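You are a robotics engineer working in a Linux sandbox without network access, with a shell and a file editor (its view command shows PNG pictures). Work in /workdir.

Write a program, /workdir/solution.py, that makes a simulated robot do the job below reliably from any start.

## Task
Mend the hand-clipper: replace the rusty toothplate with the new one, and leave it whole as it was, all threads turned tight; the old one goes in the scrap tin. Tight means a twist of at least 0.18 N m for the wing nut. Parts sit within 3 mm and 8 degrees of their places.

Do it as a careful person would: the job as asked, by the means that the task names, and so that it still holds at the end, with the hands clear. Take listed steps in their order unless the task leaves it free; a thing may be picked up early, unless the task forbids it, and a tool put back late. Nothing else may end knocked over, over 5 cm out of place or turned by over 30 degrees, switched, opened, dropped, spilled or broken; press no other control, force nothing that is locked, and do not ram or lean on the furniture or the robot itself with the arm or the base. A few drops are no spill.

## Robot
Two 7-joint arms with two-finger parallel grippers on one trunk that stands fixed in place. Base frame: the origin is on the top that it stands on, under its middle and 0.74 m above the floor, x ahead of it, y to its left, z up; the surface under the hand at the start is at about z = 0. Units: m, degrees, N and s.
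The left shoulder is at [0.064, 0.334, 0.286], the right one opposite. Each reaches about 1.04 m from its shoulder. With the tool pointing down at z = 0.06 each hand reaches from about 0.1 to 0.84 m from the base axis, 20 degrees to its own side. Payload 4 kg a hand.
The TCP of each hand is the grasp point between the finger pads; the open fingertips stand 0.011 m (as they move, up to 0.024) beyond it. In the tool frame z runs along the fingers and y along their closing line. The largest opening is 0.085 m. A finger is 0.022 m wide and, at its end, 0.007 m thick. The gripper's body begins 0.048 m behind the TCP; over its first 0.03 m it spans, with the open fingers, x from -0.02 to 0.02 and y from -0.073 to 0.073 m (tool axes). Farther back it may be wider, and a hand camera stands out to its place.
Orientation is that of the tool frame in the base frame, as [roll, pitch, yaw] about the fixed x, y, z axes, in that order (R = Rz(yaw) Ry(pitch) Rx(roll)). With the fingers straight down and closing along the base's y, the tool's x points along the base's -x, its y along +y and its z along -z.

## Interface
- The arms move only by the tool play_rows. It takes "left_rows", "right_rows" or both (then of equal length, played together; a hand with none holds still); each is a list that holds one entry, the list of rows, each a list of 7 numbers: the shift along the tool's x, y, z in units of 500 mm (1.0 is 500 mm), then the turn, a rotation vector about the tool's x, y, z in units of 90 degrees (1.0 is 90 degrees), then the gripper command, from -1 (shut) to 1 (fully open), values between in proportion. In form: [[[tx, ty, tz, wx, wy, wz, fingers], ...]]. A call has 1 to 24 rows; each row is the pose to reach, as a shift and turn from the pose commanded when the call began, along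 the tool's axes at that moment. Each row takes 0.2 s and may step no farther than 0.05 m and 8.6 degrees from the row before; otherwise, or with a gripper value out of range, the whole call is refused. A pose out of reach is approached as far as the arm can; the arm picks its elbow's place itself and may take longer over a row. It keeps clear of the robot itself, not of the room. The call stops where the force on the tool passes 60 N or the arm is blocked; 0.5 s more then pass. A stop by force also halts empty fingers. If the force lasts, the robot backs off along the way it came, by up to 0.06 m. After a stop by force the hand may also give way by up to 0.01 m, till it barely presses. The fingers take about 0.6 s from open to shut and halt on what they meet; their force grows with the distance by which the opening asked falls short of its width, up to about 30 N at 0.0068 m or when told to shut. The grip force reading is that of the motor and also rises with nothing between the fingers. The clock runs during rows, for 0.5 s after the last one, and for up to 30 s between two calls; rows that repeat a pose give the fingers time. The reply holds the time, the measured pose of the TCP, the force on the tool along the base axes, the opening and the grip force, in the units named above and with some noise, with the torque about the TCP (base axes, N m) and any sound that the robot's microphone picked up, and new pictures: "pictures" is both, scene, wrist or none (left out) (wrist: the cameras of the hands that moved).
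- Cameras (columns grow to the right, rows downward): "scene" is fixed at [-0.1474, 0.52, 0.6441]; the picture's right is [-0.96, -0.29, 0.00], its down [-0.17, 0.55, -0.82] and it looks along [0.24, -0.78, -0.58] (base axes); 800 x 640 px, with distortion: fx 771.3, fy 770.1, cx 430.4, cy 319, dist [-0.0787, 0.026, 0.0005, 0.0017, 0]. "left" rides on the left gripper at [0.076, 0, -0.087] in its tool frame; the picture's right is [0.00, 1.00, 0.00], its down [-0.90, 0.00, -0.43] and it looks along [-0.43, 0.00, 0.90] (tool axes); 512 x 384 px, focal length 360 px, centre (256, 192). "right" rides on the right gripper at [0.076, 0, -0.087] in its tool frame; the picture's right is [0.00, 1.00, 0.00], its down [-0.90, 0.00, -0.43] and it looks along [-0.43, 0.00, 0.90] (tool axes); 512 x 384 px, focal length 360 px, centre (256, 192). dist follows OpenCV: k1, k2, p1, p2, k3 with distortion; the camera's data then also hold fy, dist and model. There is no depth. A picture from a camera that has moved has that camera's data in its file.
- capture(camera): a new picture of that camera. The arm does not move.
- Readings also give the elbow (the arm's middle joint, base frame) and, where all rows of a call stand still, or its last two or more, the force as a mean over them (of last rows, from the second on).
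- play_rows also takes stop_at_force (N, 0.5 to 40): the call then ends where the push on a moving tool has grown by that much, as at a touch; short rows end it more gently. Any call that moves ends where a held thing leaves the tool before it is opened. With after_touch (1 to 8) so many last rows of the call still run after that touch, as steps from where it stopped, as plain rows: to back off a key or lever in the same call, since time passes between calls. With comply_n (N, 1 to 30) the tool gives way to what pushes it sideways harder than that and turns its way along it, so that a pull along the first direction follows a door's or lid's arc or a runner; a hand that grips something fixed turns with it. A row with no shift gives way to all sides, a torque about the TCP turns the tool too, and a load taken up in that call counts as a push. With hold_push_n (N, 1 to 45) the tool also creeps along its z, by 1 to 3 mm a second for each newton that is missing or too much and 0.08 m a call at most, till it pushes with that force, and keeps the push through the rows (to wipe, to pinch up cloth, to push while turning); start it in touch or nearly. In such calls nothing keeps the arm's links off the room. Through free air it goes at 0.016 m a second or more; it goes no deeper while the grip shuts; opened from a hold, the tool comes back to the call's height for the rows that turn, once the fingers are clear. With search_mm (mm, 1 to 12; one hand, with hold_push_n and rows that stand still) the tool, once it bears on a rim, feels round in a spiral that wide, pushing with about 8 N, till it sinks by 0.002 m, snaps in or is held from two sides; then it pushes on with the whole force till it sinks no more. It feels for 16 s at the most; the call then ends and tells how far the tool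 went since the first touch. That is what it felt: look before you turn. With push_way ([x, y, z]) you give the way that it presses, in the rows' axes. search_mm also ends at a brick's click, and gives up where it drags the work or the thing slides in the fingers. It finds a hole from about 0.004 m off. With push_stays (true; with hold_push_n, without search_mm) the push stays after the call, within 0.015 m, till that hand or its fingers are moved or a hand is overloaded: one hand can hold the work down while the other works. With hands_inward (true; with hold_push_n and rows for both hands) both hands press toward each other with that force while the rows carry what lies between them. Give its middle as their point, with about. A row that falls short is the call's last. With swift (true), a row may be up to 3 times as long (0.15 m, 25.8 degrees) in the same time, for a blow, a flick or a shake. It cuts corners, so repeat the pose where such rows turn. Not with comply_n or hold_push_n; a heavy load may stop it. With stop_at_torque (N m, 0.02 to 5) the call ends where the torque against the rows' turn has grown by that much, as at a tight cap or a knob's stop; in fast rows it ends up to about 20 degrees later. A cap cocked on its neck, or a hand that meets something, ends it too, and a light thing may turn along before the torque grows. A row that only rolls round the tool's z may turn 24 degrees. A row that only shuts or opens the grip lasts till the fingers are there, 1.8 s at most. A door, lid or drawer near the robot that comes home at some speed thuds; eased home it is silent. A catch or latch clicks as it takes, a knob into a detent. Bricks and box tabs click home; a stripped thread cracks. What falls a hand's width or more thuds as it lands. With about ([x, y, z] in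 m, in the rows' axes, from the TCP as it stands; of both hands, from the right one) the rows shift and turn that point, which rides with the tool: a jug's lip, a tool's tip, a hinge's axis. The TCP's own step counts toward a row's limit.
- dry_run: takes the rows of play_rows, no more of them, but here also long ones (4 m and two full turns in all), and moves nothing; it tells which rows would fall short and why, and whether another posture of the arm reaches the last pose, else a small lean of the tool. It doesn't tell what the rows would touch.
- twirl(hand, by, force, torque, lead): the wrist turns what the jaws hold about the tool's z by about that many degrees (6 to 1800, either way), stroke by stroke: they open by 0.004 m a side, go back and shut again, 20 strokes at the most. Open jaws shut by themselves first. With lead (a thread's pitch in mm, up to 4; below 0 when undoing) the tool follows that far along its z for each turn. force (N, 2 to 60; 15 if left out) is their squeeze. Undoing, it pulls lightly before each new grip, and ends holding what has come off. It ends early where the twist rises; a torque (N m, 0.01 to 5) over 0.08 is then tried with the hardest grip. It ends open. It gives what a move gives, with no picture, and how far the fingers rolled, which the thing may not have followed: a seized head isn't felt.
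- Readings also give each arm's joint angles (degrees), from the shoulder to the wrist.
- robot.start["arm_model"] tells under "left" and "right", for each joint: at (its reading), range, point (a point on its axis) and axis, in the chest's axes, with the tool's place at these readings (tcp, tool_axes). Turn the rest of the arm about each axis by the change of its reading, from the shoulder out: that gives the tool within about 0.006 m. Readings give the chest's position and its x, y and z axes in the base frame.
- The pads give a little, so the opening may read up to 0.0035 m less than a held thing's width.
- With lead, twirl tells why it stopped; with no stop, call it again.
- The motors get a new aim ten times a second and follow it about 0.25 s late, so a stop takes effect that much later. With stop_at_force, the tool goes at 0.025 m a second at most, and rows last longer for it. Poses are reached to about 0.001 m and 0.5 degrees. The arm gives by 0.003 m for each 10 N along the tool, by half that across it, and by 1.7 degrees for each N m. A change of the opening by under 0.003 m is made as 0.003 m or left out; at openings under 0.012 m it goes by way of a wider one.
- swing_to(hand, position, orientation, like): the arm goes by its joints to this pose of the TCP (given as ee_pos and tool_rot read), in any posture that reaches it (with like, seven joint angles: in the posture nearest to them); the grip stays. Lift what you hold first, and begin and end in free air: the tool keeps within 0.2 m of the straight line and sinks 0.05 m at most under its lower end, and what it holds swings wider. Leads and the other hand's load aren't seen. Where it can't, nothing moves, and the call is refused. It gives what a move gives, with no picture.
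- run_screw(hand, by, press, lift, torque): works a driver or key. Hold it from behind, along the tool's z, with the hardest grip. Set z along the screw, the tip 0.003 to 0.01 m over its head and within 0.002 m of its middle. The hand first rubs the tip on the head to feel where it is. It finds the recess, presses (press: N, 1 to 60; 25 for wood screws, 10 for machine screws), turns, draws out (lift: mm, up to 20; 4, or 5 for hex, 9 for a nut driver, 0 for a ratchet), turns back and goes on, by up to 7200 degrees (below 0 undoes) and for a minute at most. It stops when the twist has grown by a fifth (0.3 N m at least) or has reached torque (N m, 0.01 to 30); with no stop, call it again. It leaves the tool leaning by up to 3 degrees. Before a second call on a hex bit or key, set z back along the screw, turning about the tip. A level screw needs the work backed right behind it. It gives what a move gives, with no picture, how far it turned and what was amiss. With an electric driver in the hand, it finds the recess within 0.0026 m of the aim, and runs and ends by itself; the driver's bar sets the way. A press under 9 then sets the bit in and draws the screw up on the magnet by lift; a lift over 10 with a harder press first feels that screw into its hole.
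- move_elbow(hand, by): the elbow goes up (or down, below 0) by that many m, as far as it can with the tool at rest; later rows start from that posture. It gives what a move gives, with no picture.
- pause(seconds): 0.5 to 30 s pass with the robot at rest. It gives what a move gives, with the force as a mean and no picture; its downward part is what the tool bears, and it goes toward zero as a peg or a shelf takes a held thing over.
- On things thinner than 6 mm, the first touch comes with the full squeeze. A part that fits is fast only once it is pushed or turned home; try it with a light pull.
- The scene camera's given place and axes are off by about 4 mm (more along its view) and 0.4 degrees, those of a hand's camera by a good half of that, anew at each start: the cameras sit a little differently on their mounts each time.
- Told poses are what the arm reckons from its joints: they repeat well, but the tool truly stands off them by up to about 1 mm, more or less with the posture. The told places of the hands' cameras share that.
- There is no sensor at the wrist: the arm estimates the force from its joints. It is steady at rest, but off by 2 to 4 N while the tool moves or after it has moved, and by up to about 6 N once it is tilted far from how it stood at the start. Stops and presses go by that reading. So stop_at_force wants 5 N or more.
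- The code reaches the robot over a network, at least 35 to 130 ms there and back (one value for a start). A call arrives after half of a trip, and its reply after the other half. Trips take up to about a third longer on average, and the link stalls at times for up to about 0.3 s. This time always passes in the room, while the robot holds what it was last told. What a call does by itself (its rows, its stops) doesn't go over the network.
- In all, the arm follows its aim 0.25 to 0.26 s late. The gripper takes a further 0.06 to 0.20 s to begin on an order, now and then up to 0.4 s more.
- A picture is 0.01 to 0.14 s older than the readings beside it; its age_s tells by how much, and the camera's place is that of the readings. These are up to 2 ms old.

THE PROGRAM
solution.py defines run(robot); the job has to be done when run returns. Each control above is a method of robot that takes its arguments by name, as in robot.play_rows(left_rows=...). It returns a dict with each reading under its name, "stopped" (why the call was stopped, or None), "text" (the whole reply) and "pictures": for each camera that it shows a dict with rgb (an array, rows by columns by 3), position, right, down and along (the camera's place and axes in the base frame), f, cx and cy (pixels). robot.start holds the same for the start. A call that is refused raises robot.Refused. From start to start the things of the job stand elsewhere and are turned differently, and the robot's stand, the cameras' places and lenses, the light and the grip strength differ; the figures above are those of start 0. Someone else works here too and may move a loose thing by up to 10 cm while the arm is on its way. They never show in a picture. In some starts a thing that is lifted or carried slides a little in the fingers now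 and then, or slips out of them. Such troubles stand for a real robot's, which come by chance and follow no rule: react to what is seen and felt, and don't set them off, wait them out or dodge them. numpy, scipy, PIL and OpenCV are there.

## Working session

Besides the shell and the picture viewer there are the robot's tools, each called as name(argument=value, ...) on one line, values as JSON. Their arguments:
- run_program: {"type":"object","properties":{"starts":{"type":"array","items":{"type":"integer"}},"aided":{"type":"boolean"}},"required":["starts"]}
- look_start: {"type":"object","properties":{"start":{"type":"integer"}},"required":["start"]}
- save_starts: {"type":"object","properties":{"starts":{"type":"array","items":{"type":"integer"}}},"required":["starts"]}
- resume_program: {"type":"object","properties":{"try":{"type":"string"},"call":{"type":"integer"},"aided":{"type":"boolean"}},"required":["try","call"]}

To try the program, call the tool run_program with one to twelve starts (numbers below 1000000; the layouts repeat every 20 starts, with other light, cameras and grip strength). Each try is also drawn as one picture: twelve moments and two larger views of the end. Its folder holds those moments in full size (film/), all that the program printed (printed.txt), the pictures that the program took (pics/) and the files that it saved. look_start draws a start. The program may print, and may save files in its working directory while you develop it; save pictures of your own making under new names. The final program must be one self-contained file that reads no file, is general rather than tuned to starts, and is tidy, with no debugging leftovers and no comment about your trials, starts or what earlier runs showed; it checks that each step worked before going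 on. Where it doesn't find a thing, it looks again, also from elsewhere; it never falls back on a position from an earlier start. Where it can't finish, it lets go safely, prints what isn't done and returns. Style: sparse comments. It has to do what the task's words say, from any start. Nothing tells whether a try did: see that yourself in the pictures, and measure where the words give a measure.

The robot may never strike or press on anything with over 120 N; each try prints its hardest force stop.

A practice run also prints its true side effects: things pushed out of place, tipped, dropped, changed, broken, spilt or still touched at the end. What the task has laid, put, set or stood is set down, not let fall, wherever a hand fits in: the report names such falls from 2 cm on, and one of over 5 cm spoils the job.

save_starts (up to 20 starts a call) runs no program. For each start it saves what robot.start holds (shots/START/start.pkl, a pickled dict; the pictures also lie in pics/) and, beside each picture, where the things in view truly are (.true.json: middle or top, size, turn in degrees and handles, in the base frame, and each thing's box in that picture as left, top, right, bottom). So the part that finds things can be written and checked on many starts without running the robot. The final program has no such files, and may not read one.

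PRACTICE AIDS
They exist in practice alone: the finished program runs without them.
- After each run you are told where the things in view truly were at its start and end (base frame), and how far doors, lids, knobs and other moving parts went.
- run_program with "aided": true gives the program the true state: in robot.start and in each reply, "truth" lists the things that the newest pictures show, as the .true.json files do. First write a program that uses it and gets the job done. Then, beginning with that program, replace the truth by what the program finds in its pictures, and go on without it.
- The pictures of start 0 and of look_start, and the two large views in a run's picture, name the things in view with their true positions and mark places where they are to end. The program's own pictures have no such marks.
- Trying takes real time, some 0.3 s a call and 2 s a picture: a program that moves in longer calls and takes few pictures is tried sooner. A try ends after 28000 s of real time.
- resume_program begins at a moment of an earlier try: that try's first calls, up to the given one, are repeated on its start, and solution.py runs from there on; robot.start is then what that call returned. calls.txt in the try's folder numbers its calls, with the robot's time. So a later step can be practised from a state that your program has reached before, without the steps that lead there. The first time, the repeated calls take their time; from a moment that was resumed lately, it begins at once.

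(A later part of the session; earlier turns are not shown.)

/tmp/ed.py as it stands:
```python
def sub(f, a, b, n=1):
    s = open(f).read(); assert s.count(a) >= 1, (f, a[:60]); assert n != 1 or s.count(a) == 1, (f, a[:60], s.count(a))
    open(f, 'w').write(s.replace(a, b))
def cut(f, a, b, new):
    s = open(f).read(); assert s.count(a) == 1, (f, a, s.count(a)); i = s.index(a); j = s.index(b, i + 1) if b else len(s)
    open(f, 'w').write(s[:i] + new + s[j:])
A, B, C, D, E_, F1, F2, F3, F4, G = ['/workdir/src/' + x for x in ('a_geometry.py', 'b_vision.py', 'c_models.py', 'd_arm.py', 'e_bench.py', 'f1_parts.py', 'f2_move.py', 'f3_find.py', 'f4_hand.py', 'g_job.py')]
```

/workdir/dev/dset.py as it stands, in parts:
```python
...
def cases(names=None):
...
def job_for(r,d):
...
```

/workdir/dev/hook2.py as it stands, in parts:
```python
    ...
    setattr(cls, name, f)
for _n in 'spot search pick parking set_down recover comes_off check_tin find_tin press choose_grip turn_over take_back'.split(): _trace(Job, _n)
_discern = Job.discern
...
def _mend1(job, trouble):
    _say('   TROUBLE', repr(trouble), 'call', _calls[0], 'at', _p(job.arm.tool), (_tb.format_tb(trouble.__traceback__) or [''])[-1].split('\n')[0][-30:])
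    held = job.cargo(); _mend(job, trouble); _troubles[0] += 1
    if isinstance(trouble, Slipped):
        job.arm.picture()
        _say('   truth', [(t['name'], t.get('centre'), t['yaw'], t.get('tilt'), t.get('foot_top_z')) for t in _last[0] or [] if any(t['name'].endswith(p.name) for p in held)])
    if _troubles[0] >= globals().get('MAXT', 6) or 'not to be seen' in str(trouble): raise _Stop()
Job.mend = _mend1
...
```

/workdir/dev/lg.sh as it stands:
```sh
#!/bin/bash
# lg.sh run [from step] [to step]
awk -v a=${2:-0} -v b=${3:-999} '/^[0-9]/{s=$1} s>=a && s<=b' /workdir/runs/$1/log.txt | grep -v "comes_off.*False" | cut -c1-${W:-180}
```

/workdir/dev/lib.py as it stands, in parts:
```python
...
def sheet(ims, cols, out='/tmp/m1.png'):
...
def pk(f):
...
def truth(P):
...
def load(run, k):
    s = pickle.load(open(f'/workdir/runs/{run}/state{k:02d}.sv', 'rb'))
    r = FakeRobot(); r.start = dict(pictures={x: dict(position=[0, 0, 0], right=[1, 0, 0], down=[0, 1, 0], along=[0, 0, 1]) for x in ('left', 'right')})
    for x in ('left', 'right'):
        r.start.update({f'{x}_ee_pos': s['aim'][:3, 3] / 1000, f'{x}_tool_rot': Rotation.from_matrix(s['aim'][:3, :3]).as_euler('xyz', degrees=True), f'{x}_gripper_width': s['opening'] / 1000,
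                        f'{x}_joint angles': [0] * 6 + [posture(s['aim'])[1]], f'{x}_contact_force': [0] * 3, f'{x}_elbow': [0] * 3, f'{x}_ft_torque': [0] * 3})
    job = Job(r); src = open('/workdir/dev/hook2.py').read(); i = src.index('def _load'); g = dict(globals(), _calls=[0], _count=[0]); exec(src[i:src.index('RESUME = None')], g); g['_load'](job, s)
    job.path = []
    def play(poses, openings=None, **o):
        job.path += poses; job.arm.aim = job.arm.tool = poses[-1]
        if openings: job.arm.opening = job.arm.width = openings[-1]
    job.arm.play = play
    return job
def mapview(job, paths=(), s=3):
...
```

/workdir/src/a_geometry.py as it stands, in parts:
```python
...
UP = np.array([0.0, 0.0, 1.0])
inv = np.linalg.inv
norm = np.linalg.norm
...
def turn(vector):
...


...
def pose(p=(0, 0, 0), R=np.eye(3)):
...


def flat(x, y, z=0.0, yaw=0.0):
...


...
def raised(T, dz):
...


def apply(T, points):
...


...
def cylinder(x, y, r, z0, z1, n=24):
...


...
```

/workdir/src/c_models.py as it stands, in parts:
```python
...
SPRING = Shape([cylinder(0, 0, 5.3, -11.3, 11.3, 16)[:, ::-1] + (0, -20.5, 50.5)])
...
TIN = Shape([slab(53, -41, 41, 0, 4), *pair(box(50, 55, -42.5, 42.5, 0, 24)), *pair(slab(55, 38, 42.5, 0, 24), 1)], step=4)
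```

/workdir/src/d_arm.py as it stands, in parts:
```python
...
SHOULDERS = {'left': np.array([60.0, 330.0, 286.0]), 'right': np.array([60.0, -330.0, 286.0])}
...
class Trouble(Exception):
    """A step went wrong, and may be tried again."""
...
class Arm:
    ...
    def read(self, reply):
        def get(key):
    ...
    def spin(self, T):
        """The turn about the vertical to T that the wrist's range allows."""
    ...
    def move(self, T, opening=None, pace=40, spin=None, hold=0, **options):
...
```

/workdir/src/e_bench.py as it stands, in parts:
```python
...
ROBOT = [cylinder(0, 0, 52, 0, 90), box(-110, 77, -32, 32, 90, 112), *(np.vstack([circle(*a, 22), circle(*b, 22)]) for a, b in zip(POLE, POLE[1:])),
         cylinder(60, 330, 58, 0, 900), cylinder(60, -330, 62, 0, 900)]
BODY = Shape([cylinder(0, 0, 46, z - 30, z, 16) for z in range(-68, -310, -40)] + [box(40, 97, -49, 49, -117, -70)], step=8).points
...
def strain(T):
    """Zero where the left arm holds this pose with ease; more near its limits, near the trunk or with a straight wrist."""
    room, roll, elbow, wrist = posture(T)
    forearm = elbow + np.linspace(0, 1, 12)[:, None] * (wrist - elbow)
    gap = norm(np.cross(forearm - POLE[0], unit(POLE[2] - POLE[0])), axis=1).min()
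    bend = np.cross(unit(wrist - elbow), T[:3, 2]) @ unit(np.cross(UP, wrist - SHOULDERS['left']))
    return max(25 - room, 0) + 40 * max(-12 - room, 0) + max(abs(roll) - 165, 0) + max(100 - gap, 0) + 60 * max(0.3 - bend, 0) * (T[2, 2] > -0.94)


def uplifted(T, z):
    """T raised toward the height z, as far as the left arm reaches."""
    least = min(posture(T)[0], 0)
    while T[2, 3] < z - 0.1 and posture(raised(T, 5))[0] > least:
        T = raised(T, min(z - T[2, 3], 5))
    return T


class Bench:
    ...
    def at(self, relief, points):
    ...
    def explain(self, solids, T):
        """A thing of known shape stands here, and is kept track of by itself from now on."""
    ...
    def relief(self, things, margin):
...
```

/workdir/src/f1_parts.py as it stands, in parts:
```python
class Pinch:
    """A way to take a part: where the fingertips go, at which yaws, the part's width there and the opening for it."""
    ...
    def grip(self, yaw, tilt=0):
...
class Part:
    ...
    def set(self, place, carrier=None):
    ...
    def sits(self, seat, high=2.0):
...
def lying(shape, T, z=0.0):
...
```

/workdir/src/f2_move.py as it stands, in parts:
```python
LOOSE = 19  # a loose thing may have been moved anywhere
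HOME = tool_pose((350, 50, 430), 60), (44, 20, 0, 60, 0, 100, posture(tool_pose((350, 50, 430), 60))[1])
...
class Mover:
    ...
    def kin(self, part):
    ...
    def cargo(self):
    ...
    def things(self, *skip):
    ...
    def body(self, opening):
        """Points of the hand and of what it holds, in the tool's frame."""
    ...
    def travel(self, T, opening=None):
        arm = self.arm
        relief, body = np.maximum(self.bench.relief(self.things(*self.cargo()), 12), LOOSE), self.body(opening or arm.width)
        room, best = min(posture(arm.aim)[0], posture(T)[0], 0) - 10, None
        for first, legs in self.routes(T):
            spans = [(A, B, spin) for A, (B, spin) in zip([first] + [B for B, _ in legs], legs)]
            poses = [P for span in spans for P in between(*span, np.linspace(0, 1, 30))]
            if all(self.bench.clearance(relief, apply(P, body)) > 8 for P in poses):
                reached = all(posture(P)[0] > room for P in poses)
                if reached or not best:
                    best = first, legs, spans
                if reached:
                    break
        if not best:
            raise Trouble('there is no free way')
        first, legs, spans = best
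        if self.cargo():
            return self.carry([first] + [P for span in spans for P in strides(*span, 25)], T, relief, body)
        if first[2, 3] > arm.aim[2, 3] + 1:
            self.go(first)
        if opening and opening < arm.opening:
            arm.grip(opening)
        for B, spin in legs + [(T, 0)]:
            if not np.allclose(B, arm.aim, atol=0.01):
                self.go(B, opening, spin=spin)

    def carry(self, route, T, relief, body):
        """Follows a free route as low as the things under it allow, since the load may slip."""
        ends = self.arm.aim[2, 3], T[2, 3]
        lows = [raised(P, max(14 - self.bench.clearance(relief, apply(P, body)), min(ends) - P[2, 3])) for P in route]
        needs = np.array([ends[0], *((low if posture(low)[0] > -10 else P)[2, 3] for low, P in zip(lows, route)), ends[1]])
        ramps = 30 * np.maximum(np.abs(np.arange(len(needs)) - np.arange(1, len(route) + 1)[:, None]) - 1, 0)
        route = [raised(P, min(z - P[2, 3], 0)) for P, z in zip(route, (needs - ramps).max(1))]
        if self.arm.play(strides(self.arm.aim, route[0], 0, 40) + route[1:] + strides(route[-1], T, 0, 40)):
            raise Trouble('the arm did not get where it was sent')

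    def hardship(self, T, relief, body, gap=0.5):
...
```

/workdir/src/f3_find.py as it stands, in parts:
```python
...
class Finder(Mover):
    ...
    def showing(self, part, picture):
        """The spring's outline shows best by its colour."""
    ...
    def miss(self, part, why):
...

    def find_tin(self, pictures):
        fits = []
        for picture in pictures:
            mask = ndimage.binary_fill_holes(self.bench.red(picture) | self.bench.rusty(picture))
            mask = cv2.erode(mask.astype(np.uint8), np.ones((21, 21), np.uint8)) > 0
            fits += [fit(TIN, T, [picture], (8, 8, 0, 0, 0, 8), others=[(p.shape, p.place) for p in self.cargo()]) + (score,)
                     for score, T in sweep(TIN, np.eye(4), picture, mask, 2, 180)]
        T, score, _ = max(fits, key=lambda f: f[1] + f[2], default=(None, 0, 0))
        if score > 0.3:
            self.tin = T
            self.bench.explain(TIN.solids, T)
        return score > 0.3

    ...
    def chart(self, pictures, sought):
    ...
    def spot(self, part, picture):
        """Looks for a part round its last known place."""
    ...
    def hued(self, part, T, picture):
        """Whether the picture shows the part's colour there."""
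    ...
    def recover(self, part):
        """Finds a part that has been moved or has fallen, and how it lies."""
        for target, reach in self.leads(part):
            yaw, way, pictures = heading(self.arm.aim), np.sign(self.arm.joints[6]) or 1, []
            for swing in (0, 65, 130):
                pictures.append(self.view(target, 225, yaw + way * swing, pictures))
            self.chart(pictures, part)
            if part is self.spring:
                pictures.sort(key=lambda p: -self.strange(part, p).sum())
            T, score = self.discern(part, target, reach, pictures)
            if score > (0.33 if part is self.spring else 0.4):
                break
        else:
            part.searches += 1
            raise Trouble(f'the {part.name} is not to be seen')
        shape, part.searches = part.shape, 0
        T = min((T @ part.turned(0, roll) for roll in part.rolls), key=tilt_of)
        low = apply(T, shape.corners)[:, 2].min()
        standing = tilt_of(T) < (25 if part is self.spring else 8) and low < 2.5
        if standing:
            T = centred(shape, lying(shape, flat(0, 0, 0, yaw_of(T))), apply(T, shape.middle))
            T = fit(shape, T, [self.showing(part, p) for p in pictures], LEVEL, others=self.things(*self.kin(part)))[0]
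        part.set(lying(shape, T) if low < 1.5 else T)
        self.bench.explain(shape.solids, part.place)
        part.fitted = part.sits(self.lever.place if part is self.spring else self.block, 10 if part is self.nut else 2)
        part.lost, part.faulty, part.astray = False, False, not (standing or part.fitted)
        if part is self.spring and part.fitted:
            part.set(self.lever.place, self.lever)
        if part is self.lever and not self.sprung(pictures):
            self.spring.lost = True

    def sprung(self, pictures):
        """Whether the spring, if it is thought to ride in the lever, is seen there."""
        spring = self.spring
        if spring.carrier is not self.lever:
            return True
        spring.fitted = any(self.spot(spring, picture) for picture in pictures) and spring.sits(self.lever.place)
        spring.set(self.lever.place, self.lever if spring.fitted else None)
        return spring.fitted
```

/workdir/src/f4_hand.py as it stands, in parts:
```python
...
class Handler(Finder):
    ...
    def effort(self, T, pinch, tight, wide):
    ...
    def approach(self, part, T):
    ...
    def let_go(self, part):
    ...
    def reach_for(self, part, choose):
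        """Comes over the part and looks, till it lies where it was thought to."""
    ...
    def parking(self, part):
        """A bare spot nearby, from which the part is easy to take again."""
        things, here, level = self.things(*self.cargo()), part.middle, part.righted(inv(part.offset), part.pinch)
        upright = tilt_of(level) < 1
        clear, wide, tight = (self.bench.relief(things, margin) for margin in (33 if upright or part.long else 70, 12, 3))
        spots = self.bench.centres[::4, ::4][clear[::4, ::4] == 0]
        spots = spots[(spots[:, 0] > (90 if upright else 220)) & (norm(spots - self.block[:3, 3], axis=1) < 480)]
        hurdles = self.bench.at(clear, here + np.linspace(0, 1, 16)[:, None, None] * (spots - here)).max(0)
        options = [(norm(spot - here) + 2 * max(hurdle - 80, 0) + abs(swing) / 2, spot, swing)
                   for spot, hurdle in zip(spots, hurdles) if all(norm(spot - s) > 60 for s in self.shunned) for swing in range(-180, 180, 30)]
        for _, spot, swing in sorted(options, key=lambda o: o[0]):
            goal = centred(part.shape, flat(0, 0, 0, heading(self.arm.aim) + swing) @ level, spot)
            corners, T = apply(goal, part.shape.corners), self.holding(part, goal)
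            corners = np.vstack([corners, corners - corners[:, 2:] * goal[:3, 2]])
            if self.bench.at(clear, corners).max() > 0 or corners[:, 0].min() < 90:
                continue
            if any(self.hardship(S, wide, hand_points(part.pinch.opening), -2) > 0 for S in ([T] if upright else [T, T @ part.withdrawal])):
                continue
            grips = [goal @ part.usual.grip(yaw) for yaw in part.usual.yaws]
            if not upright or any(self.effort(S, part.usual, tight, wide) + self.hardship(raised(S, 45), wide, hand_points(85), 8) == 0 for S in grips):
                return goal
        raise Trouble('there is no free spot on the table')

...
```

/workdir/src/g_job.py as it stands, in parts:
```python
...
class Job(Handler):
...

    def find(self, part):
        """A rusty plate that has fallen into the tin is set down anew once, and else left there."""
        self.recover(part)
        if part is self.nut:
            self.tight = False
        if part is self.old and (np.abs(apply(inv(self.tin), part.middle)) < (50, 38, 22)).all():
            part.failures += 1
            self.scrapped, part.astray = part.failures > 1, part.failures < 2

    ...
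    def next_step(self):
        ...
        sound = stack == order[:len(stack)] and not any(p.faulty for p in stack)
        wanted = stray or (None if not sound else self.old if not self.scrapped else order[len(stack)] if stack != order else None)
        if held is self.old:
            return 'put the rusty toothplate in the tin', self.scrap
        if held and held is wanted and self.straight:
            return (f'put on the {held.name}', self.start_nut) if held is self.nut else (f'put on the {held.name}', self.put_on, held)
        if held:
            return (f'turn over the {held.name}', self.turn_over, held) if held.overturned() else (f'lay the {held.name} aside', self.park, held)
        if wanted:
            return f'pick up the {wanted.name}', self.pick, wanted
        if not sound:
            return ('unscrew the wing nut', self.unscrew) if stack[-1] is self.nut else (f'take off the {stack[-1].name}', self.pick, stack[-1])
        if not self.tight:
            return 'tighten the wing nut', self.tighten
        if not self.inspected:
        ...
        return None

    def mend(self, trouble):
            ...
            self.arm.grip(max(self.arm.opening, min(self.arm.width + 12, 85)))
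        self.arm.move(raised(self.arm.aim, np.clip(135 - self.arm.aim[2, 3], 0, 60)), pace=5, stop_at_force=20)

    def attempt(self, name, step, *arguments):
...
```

View /tmp/m1.png

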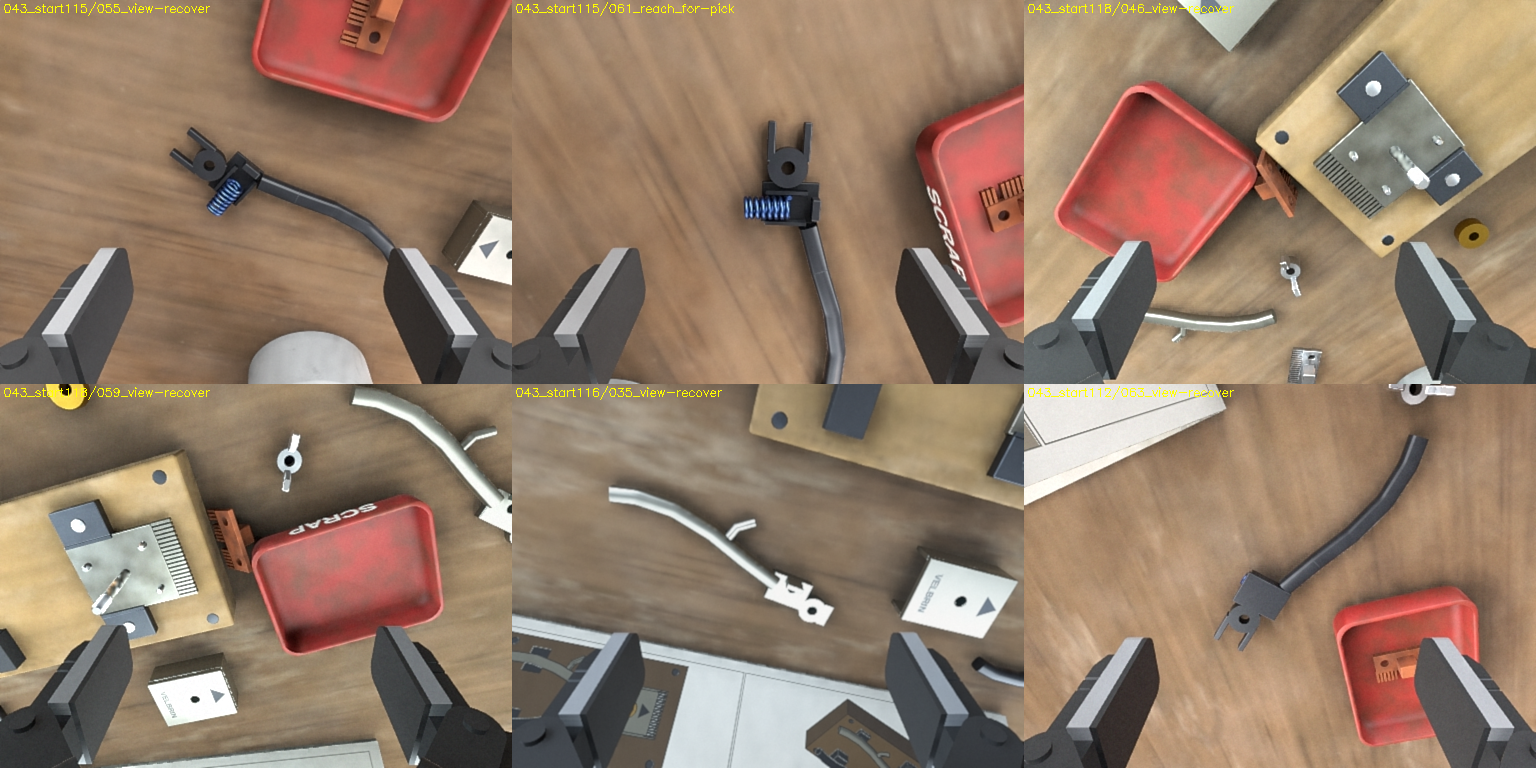

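```bash
cd /workdir; dev/lg.sh 043_start115 22 25 | grep -v "play" | cut -c1-170 | head -24; dev/lg.sh 043_start116 15 18 | cut -c1-170;  dev/lg.sh 043_start108 10 11 | grep -v "play" | cut -c1-170
```

```text
22 find the spring | call 318 t 494 cpu 60
      askew False elbow off 72 roll off 23 [ 106.6   22.5   36.1  133.4   -7.6   36.2 -135.1] (147.6 99.3 98.4 y-129.0 t168.4)
      discern #66 spring [155.5  101.45   8.  ] 27.481185841096995 score 0.49 cpu 3 [155.25 101.48  12.4 ] yaw -24 tilt 8 ([0.154, 0.102, 0.009], -25.0, 0, [0.003, 0.015]
   t505 recover #66 spring (170.5 118.6 -37.0 y-24.4 t8.0) w84.7 None   fitted False astray True
23 pick up the spring | call 327 t 505 cpu 64
   t509 choose_grip #66 spring (170.5 118.6 -37.0 y-24.4 t8.0) w84.7 (149.4 97.7 39.6 y-173.9 t164.3)   pinch 24 lean [  9.27 -12.65   0.  ]
   t514 spot #67 spring (169.0 120.0 -37.0 y-21.1 t8.0) w84.7 True  score 0.47
   t514 choose_grip #67 spring (169.0 120.0 -37.0 y-21.1 t8.0) w84.7 (149.2 97.9 39.6 y-170.7 t164.3)   pinch 24 lean [  9.98 -12.1    0.  ]
   TROUBLE Trouble('the spring was not between the fingers') call 338 at (149.2 98.7 70.1 y-171.9 t164.5) lution.py", line 1273, in shut
24 find the spring | call 340 t 528 cpu 65
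      askew False elbow off 66 roll off 18 [ 117.1   17.9   40.1  132.3    3.8   41.1 -150.4] (149.2 98.5 129.7 y-171.6 t164.4)
      discern #71 spring [155.95 100.72   8.  ] 27.481185841096995 score 0.50 cpu 3 [155.01 102.08  10.54] yaw 158 tilt 2 ([0.155, 0.102, 0.009], -26.0, 0, [0.003, 0.015]
   t539 recover #71 spring (145.3 83.3 -39.7 y157.8 t2.2) w84.7 None   fitted False astray True
25 pick up the spring | call 349 t 539 cpu 70
   t544 choose_grip #71 spring (145.3 83.3 -39.7 y157.8 t2.2) w84.7 (156.0 102.0 36.6 y102.6 t177.8)   pinch 24 lean [0.18 2.19 0.  ]
   t548 spot #72 spring (145.0 83.5 -39.7 y156.9 t2.2) w84.7 True  score 0.47
   t548 choose_grip #72 spring (145.0 83.5 -39.7 y156.9 t2.2) w84.7 (156.0 102.0 36.6 y101.8 t177.8)   pinch 24 lean [0.22 2.19 0.  ]
   TROUBLE Trouble('the spring was not between the fingers') call 363 at (155.8 101.9 66.4 y97.3 t177.7) lution.py", line 1273, in shut
15 put on the new toothplate | call 224 t 404 cpu 45
      block 0.73 [-0.39 -0.45] 0.06
      regard #43 new toothplate still 0.53 slid 0.52 d [-0.44 -0.   -0.29] [-0.23  2.    0.14]  true-est [ 0.1  0.6 -0.4] tilt 0
      block 0.70 [0.03 0.34] 0.02
      regard #44 new toothplate still 0.51 slid 0.47 d [-0.18  0.01 -0.05] [-0.04  0.91 -0.01]  true-est [ 0.6  0.5 -0.2] tilt 0
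      play {'stop_at_force': 5} None at [ 239.7 -147.5   65.1] goal [ 240.14 -147.47   64.77] F [-0.1 -3.2  0.6] tq [ 0.44 -0.11  0.17] q7 15.3 []
      play {'stop_at_force': 5} None at [ 239.8 -147.6   65. ] goal [ 240.14 -147.47   62.77] F [-0.6 -2.2  4.2] tq [ 0.49 -0.18  0.18] q7 15.2 []
   t417 press #44  w11.9 0.23  
      play {'stop_at_force': 5} None at [ 240.3 -146.6   65. ] goal [ 240.14 -146.47   62.77] F [ 0.9 -2.8  3.3] tq [ 0.44 -0.13  0.13] q7 15.2 []
   t419 press #44  w11.9 0.23  
   t422 spot #45 new toothplate (240.2 -164.7 0.0 y-0.1 t0.0) w85.1 True  score 0.53
16 pick up the thumb handle | call 242 t 422 cpu 46
   t428 spot #46 thumb handle (393.8 -243.3 -35.0 y-8.3 t0.0) w60.5 True  score 0.60
      play {'stop_at_force': 8} None at [ 372.5 -288.    49. ] goal [ 372.7  -287.75   49.04] F [-1.4 -1.9  0.5] tq [ 0.31 -0.23  0.17] q7 47.8 []
      play {'stop_at_force': 8} None at [ 372.8 -287.9   27.4] goal [ 372.7  -287.75   27.04] F [-1.7 -0.5 -1.1] tq [ 0.   -0.31  0.09] q7 47.7 []
   TROUBLE Trouble('the thumb handle was not between the fingers') call 254 at (371.8 -287.2 56.7 y64.5 t179.7) lution.py", line 1273, in shut
      play {'stop_at_force': 20} None at [ 372.4 -287.6  117.6] goal [ 372.7  -287.75  117.04] F [-0.5 -0.4 -0.7] tq [ 0.09 -0.03 -0.06] q7 48.5 []
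17 pick up the thumb handle | call 256 t 441 cpu 47
   t443 spot #47 thumb handle (393.8 -243.3 -35.0 y-8.3 t0.0) w59.8 False  score 0.06
   TROUBLE Trouble('the thumb handle is not where it was') call 259 at (372.7 -287.4 72.3 y52.9 t179.8) lution.py", line 1010, in miss
      play {'stop_at_force': 20} None at [ 372.4 -287.6  133.1] goal [ 372.7  -287.75  132.04] F [-0.8 -1.5 -0.3] tq [ 0.23 -0.08 -0.1 ] q7 48.8 []
18 find the thumb handle | call 261 t 448 cpu 48
   TROUBLE Trouble('there is no free way') call 262 at (372.4 -287.6 132.2 y64.5 t179.8) ution.py", line 935, in travel
      play {'stop_at_force': 20} None at [ 372.3 -287.5  135.6] goal [ 372.7  -287.75  135.  ] F [-1.  -1.2  0.2] tq [ 0.16 -0.24 -0.1 ] q7 48.8 []
10 take off the thumb handle | call 156 t 295 cpu 40
   TROUBLE Trouble('the arm did not get where it was sent') call 158 at (189.4 -320.2 56.6 y-132.2 t179.9) "solution.py", line 897, in go
11 take off the thumb handle | call 160 t 300 cpu 40
   TROUBLE Trouble('the arm did not get where it was sent') call 162 at (189.4 -320.2 56.6 y-132.7 t179.9) "solution.py", line 897, in go
```

```bash
cd /workdir; sed -n '333,337p;358,362p' runs/043_start115/calls.txt | cut -c1-200; cat > /tmp/v.py <<'P'
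exec(open('/workdir/dev/lib.py').read())
job=load('043_start116',18); rel=np.maximum(job.bench.relief(job.things(),12),LOOSE); body=job.body(85); X=apply(job.arm.aim,body); c=X[:,2]-job.bench.at(rel,X); print(c.min(), body[c.argmin()], job.arm.opening)
im=mapview(job,[X],2); job2=load('043_start108',10); print(job2.rest, job2.idle.aim[:3,3]); im2=mapview(job2,[apply(job2.arm.aim,job2.body(20))],2)
f=cv2.imread(sorted(glob.glob('/workdir/runs/043_start108/film/*.png'))[-3]); print(f.shape)
sheet([im,cv2.resize(f,(750,600))],2)
P
python /tmp/v.py; ls runs/043_start108/film
```

```text
333 518.8 s play_rows
334 520.1 s play_rows
335 520.8 s play_rows
336 521.6 s play_rows
337 522.8 s play_rows
358 555.0 s play_rows
359 556.2 s play_rows
360 557.0 s play_rows
361 557.7 s play_rows
362 559.1 s play_rows
-140.08369646438337 [-13.5  -67.36 -27.87] 71.8
(array([[  -0.45,    0.89,    0.  ,  112.09],
       [   0.89,    0.45,    0.  , -625.44],
       [   0.  ,    0.  ,   -1.  ,  400.  ],
       [   0.  ,    0.  ,    0.  ,    1.  ]]), array([  51.6,    4.4,  139.5,   92.4,   -2.7,   91. , -155.4])) [ 112.09 -625.44  400.  ]
(400, 640, 3)
00_0s.png
01_20s.png
02_58s.png
03_82s.png
04_100s.png
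05_121s.png
06_145s.png
07_175s.png
08_205s.png
09_229s.png
10_271s.png
11_318s.png
```

View /tmp/m1.png

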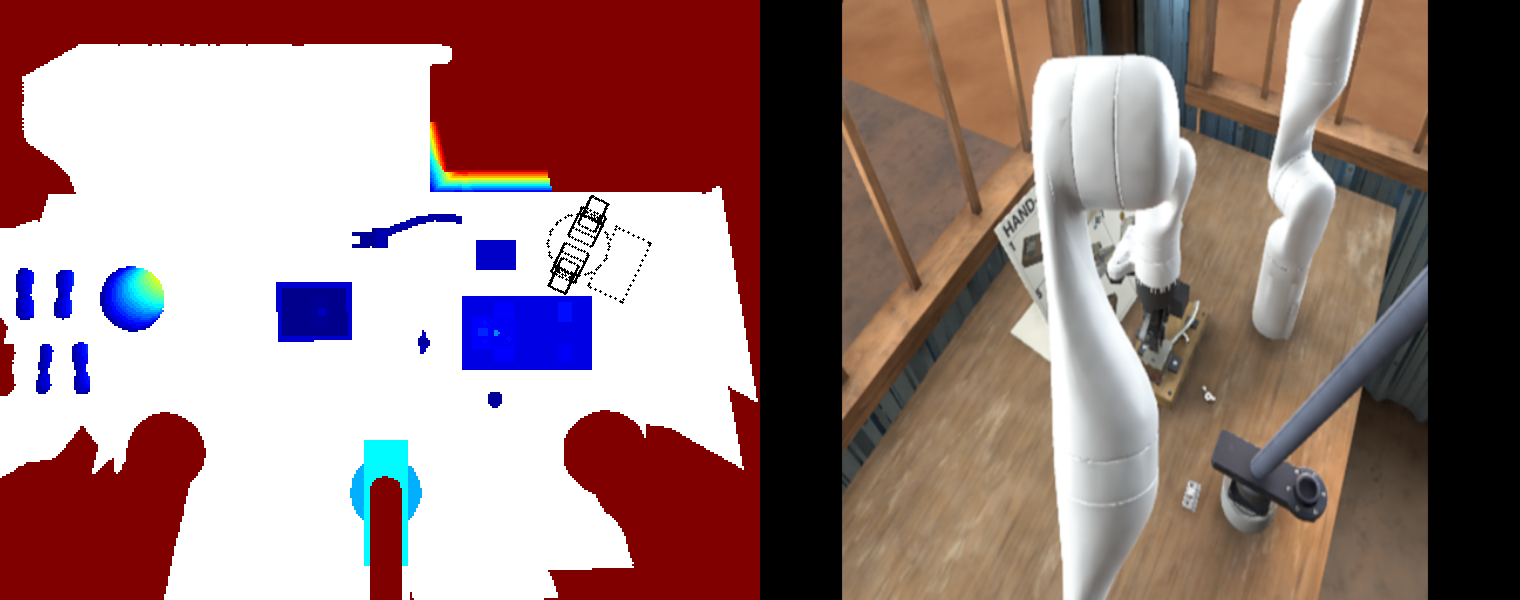

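```bash
cd /workdir; cat > /tmp/e1.py <<'P'
exec(open('/tmp/ed.py').read())
sub(E_, "cylinder(60, -330, 62, 0, 900)", "cylinder(60, -330, 76, 0, 900)")
sub(E_, "near its limits, near the trunk or with", "near its limits, the trunk or the other arm, or with")
cut(E_, "    return max(25 - room, 0) + 40", "\n\ndef uplifted", '''    crowding = max(100 - gap, 0) + max(170 - norm((wrist - SHOULDERS['right'])[:2]), 0)
    return max(25 - room, 0) + 40 * max(-12 - room, 0) + max(abs(roll) - 165, 0) + crowding + 60 * max(0.3 - bend, 0) * (T[2, 2] > -0.94)
''')
sub(F2, '''        if not best:
            raise Trouble('there is no free way')
''', '''        if not best:
            self.edge_away()
            raise Trouble('there is no free way')
''')
sub(F2, '''    def carry(self''', '''    def edge_away(self):
        """A guarded step sideways, into more room."""
        relief, body = self.bench.relief(self.things(*self.cargo()), 18), self.body(85)
        steps = [pose(turn(UP * way) @ (40, 0, 0)) @ self.arm.aim for way in range(0, 360, 30)]
        self.arm.move(min(steps, key=lambda T: self.hardship(T, relief, body) + norm((T - HOME[0])[:2, 3]) / 4), pace=5, stop_at_force=8)

    def carry(self''')
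sub(F4, '''            if self.bench.at(clear, corners).max() > 0 or corners[:, 0].min() < 90:''', '''            if self.bench.at(clear, corners).max() > 0 or corners[:, 0].min() < 90 or abs(self.arm.spin(T)) > 181:''')
sub(G, '''        self.arm.move(raised(self.arm.aim, np.clip(135 - self.arm.aim[2, 3], 0, 60)), pace=5, stop_at_force=20)
''', '''        if self.arm.move(raised(self.arm.aim, np.clip(135 - self.arm.aim[2, 3], 0, 60)), pace=5, stop_at_force=20) == 'short' and self.bench:
            self.edge_away()
''')
sub(F3, "part.set(lying(shape, T) if low < 1.5 else T)", "part.set(lying(shape, T) if low < 2 else raised(T, -0.8))")
sub(F3, '''            self.chart(pictures, part)
            if part is self.spring:''', '''            if norm(target - self.tin[:3, 3]) < 130:
                self.find_tin(pictures, 0.45)
            self.chart(pictures, part)
            if part is self.spring:''')
sub(F3, "def find_tin(self, pictures):", "def find_tin(self, pictures, least=0.3):")
sub(F3, '''        if score > 0.3:
            self.tin = T
            self.bench.explain(TIN.solids, T)
        return score > 0.3''', '''        if score > least:
            self.tin = T
            self.bench.explain(TIN.solids, T)
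        return score > least''')
cut(F3, "    def sprung(self", None, '''    def sprung(self, pictures):
        """Whether the spring, if it is thought to ride in the lever, is seen there. It may have slid along its trough."""
        spring, lever = self.spring, self.lever
        if spring.carrier is not lever:
            return True
        shown, others = [self.showing(spring, p) for p in pictures], self.things(spring)
        T, score = max((fit(SPRING, lever.place @ flat(x, 0), shown, (3, 0.7, 0.7, 0, 0, 0), lever.place, others) for x in (0, -4, -8, -12)),
                       key=lambda f: f[1])
        out = -(inv(lever.place) @ T)[0, 3]
        spring.fitted = score > 0.33 and any(self.hued(spring, T, p) for p in pictures) and not (lever.fitted and out > 2.7)
        spring.faulty = spring.fitted and not lever.fitted and out > 1.3
        spring.set(T if spring.faulty else lever.place, lever if spring.fitted else None)
        return spring.fitted
''')
sub(G, '''    def find(self, part):''', '''    def tuck(self):
        """Pushes the spring back along its trough, with the other finger behind the lever's stop."""
        lever, pinch = self.lever, Pinch((1, -20.5, 46.5), (90, 270), 30, 58)
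        lever.pinch, reliefs = pinch, [self.bench.relief(self.things(*self.kin(lever)), margin) for margin in (3, 12)]
        grips = [pinch.grip(yaw, tilt) for tilt in (0, -12, 12, -22, 22) for yaw in pinch.yaws]
        self.approach(lever, self.reach_for(lever, lambda _: min((lever.place @ g for g in grips), key=lambda T: self.effort(T, pinch, *reliefs))))
        for opening in (44, 38, 34, pinch.width):
            self.arm.grip(opening)
        self.let_go(lever)
        picture = self.arm.picture()
        if not (self.spot(lever, picture) and self.sprung([picture])):
            self.miss(self.spring, 'is not in its place')
        if self.spring.faulty:
            self.spring.failures += 1
            self.spring.faulty = self.spring.failures < 2

    def find(self, part):''')
sub(G, '''        if wanted:
            return f'pick up''', '''        if self.spring.faulty and self.spring.carrier is self.lever and not stray:
            return 'push the spring back', self.tuck
        if wanted:
            return f'pick up''')
sub('/workdir/dev/hook2.py', " or 'not to be seen' in str(trouble)", " or any(p.searches > 1 for p in job.parts)")
sub('/workdir/dev/hook2.py', "turn_over take_back'", "turn_over take_back tuck sprung'")
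P
python /tmp/e1.py; cat > /tmp/v.py <<'P'
exec(open('/workdir/dev/dset.py').read())
import re
def st_job(r,p):
    job=load(r,1)
    for q in job.parts: q.set(p.d['state']['parts'][q.name][0]); q.fitted=p.d['state']['parts'][q.name][2]
    return job
def show(job,P,T,name):
    job.lever.set(T); job.lever.lost=False; job.spring.set(T,job.lever); job.lever.fitted=job.lever.sits(job.block)
    global fit; real=fit; R=[]
    fit=lambda *a,**k:(R.append(real(*a,**k)),R[-1])[1]
    ok=job.sprung(P); fit=real; S,s=max(R,key=lambda f:f[1]); t=truth(P).get('coil spring')
    print(name,ok,job.spring.faulty,'%.2f'%s,(inv(T)@S)[:3,3].round(1),'true',t and (apply(inv(T),np.array(t['centre'])*1000)-SPRING.middle).round(1))
for r,d,P,t in cases(['finger lever']):
    if d['T'] is not None and d['score']>0.45:
        job,part=job_for(r,d); show(job,P,d['T'],f"{r}/{d['count']}")
for f in sorted(glob.glob('/workdir/runs/0[34][73]*/*put_on-attempt.pk')):
    p=pk(f); st=p.d['state']['parts']
    if st['finger lever'][2] and not st['head cover'][2] and st['spring'][1]:
        job=st_job(f.split('/')[-2],p); job.spot(job.lever,p); show(job,[p],job.lever.place,p.name[:16])
P
python /tmp/v.py; grep -h "find_tin" runs/043*/log.txt | head -3
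```

```text
034_start63/87 True False 0.38 [0.2 0.3 0.5] true [ 0.2  0.7 -0.3]
035_start71/34 False False 0.16 [ 1.3 -2.6  0.1] true None
037_start80/54 False False 0.10 [-0.1 -2.2  0.6] true None
037_start85/34 False False 0.14 [-0.6 -2.3  0.7] true [-99.7   1.4  -3. ]
037_start90/31 False False 0.36 [-1.7  0.1  0.1] true [ 73.8 -35.7  -5.7]
039_start90/85 False False 0.13 [ 2.7 -2.4  0.4] true None
043_start101/67 False False 0.14 [-1.4 -3.3  0.6] true [ -3.1 -62.8  -3.8]
043_start103/54 True False 0.35 [-0.2 -0.   0.6] true [-0.2 -0.2 -0.6]
043_start112/63 False False 0.46 [-1.   0.4  0.1] true [-0.7  0.4  0.8]
043_start113/61 True True 0.49 [-6.3 -1.   0.2] true [-6.5 -1.3 -0.4]
043_start113/109 False False 0.31 [-0.4 -0.3  1.1] true [-1.2  0.1  0.3]
043_start115/56 True True 0.52 [-9.   0.4  0.3] true [-9.3  1.4 -1.3]
043_start119/61 True False 0.54 [-0.1 -0.9  0.6] true [-0.  -0.2 -1.1]
037_start81/052_ True False 0.34 [-0.7 -0.2  0.4] true [-0.9  0.9 -0.5]
037_start82/063_ False False 0.32 [-1.1 -0.5  0.3] true [-0.9  1.5 -0.5]
037_start83/052_ True False 0.44 [ 0.1 -0.5  0.7] true [ 1.4 -1.4 -0.5]
037_start84/065_ True False 0.43 [-0.8 -0.2  0.4] true [ 0.8 -0.5 -0.5]
037_start86/052_ True False 0.36 [-0.5 -0.4  0.4] true [-0.5  0.8 -0.5]
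037_start88/057_ False False 0.33 [-0.7  0.6  0.3] true [-0.7 -0.5 -0.5]
037_start89/056_ True False 0.44 [ 0.  -0.4  0.6] true [ 1.2 -1.4 -0.5]
037_start91/052_ True False 0.44 [-0.4 -0.9  0.6] true [ 0.8 -0.4 -0.5]
037_start99/056_ True False 0.37 [-0.8 -0.3  0.4] true [-0.5  0.3 -0.5]
043_start113/070 False False 0.24 [-3.6 -1.7  0.8] true [-4.2 -1.1  3.5]
043_start113/118 False False 0.30 [-1.2  0.   0.3] true [-0.8  0.  -0.5]
043_start119/070 False False 0.27 [ 0.1 -0.2  0.3] true [ 1.   1.8 -0.5]
   t34 find_tin #8  w85.3 True  
   t67 find_tin #12  w85.3 True  
   t375 find_tin #47  w11.9 False  
```

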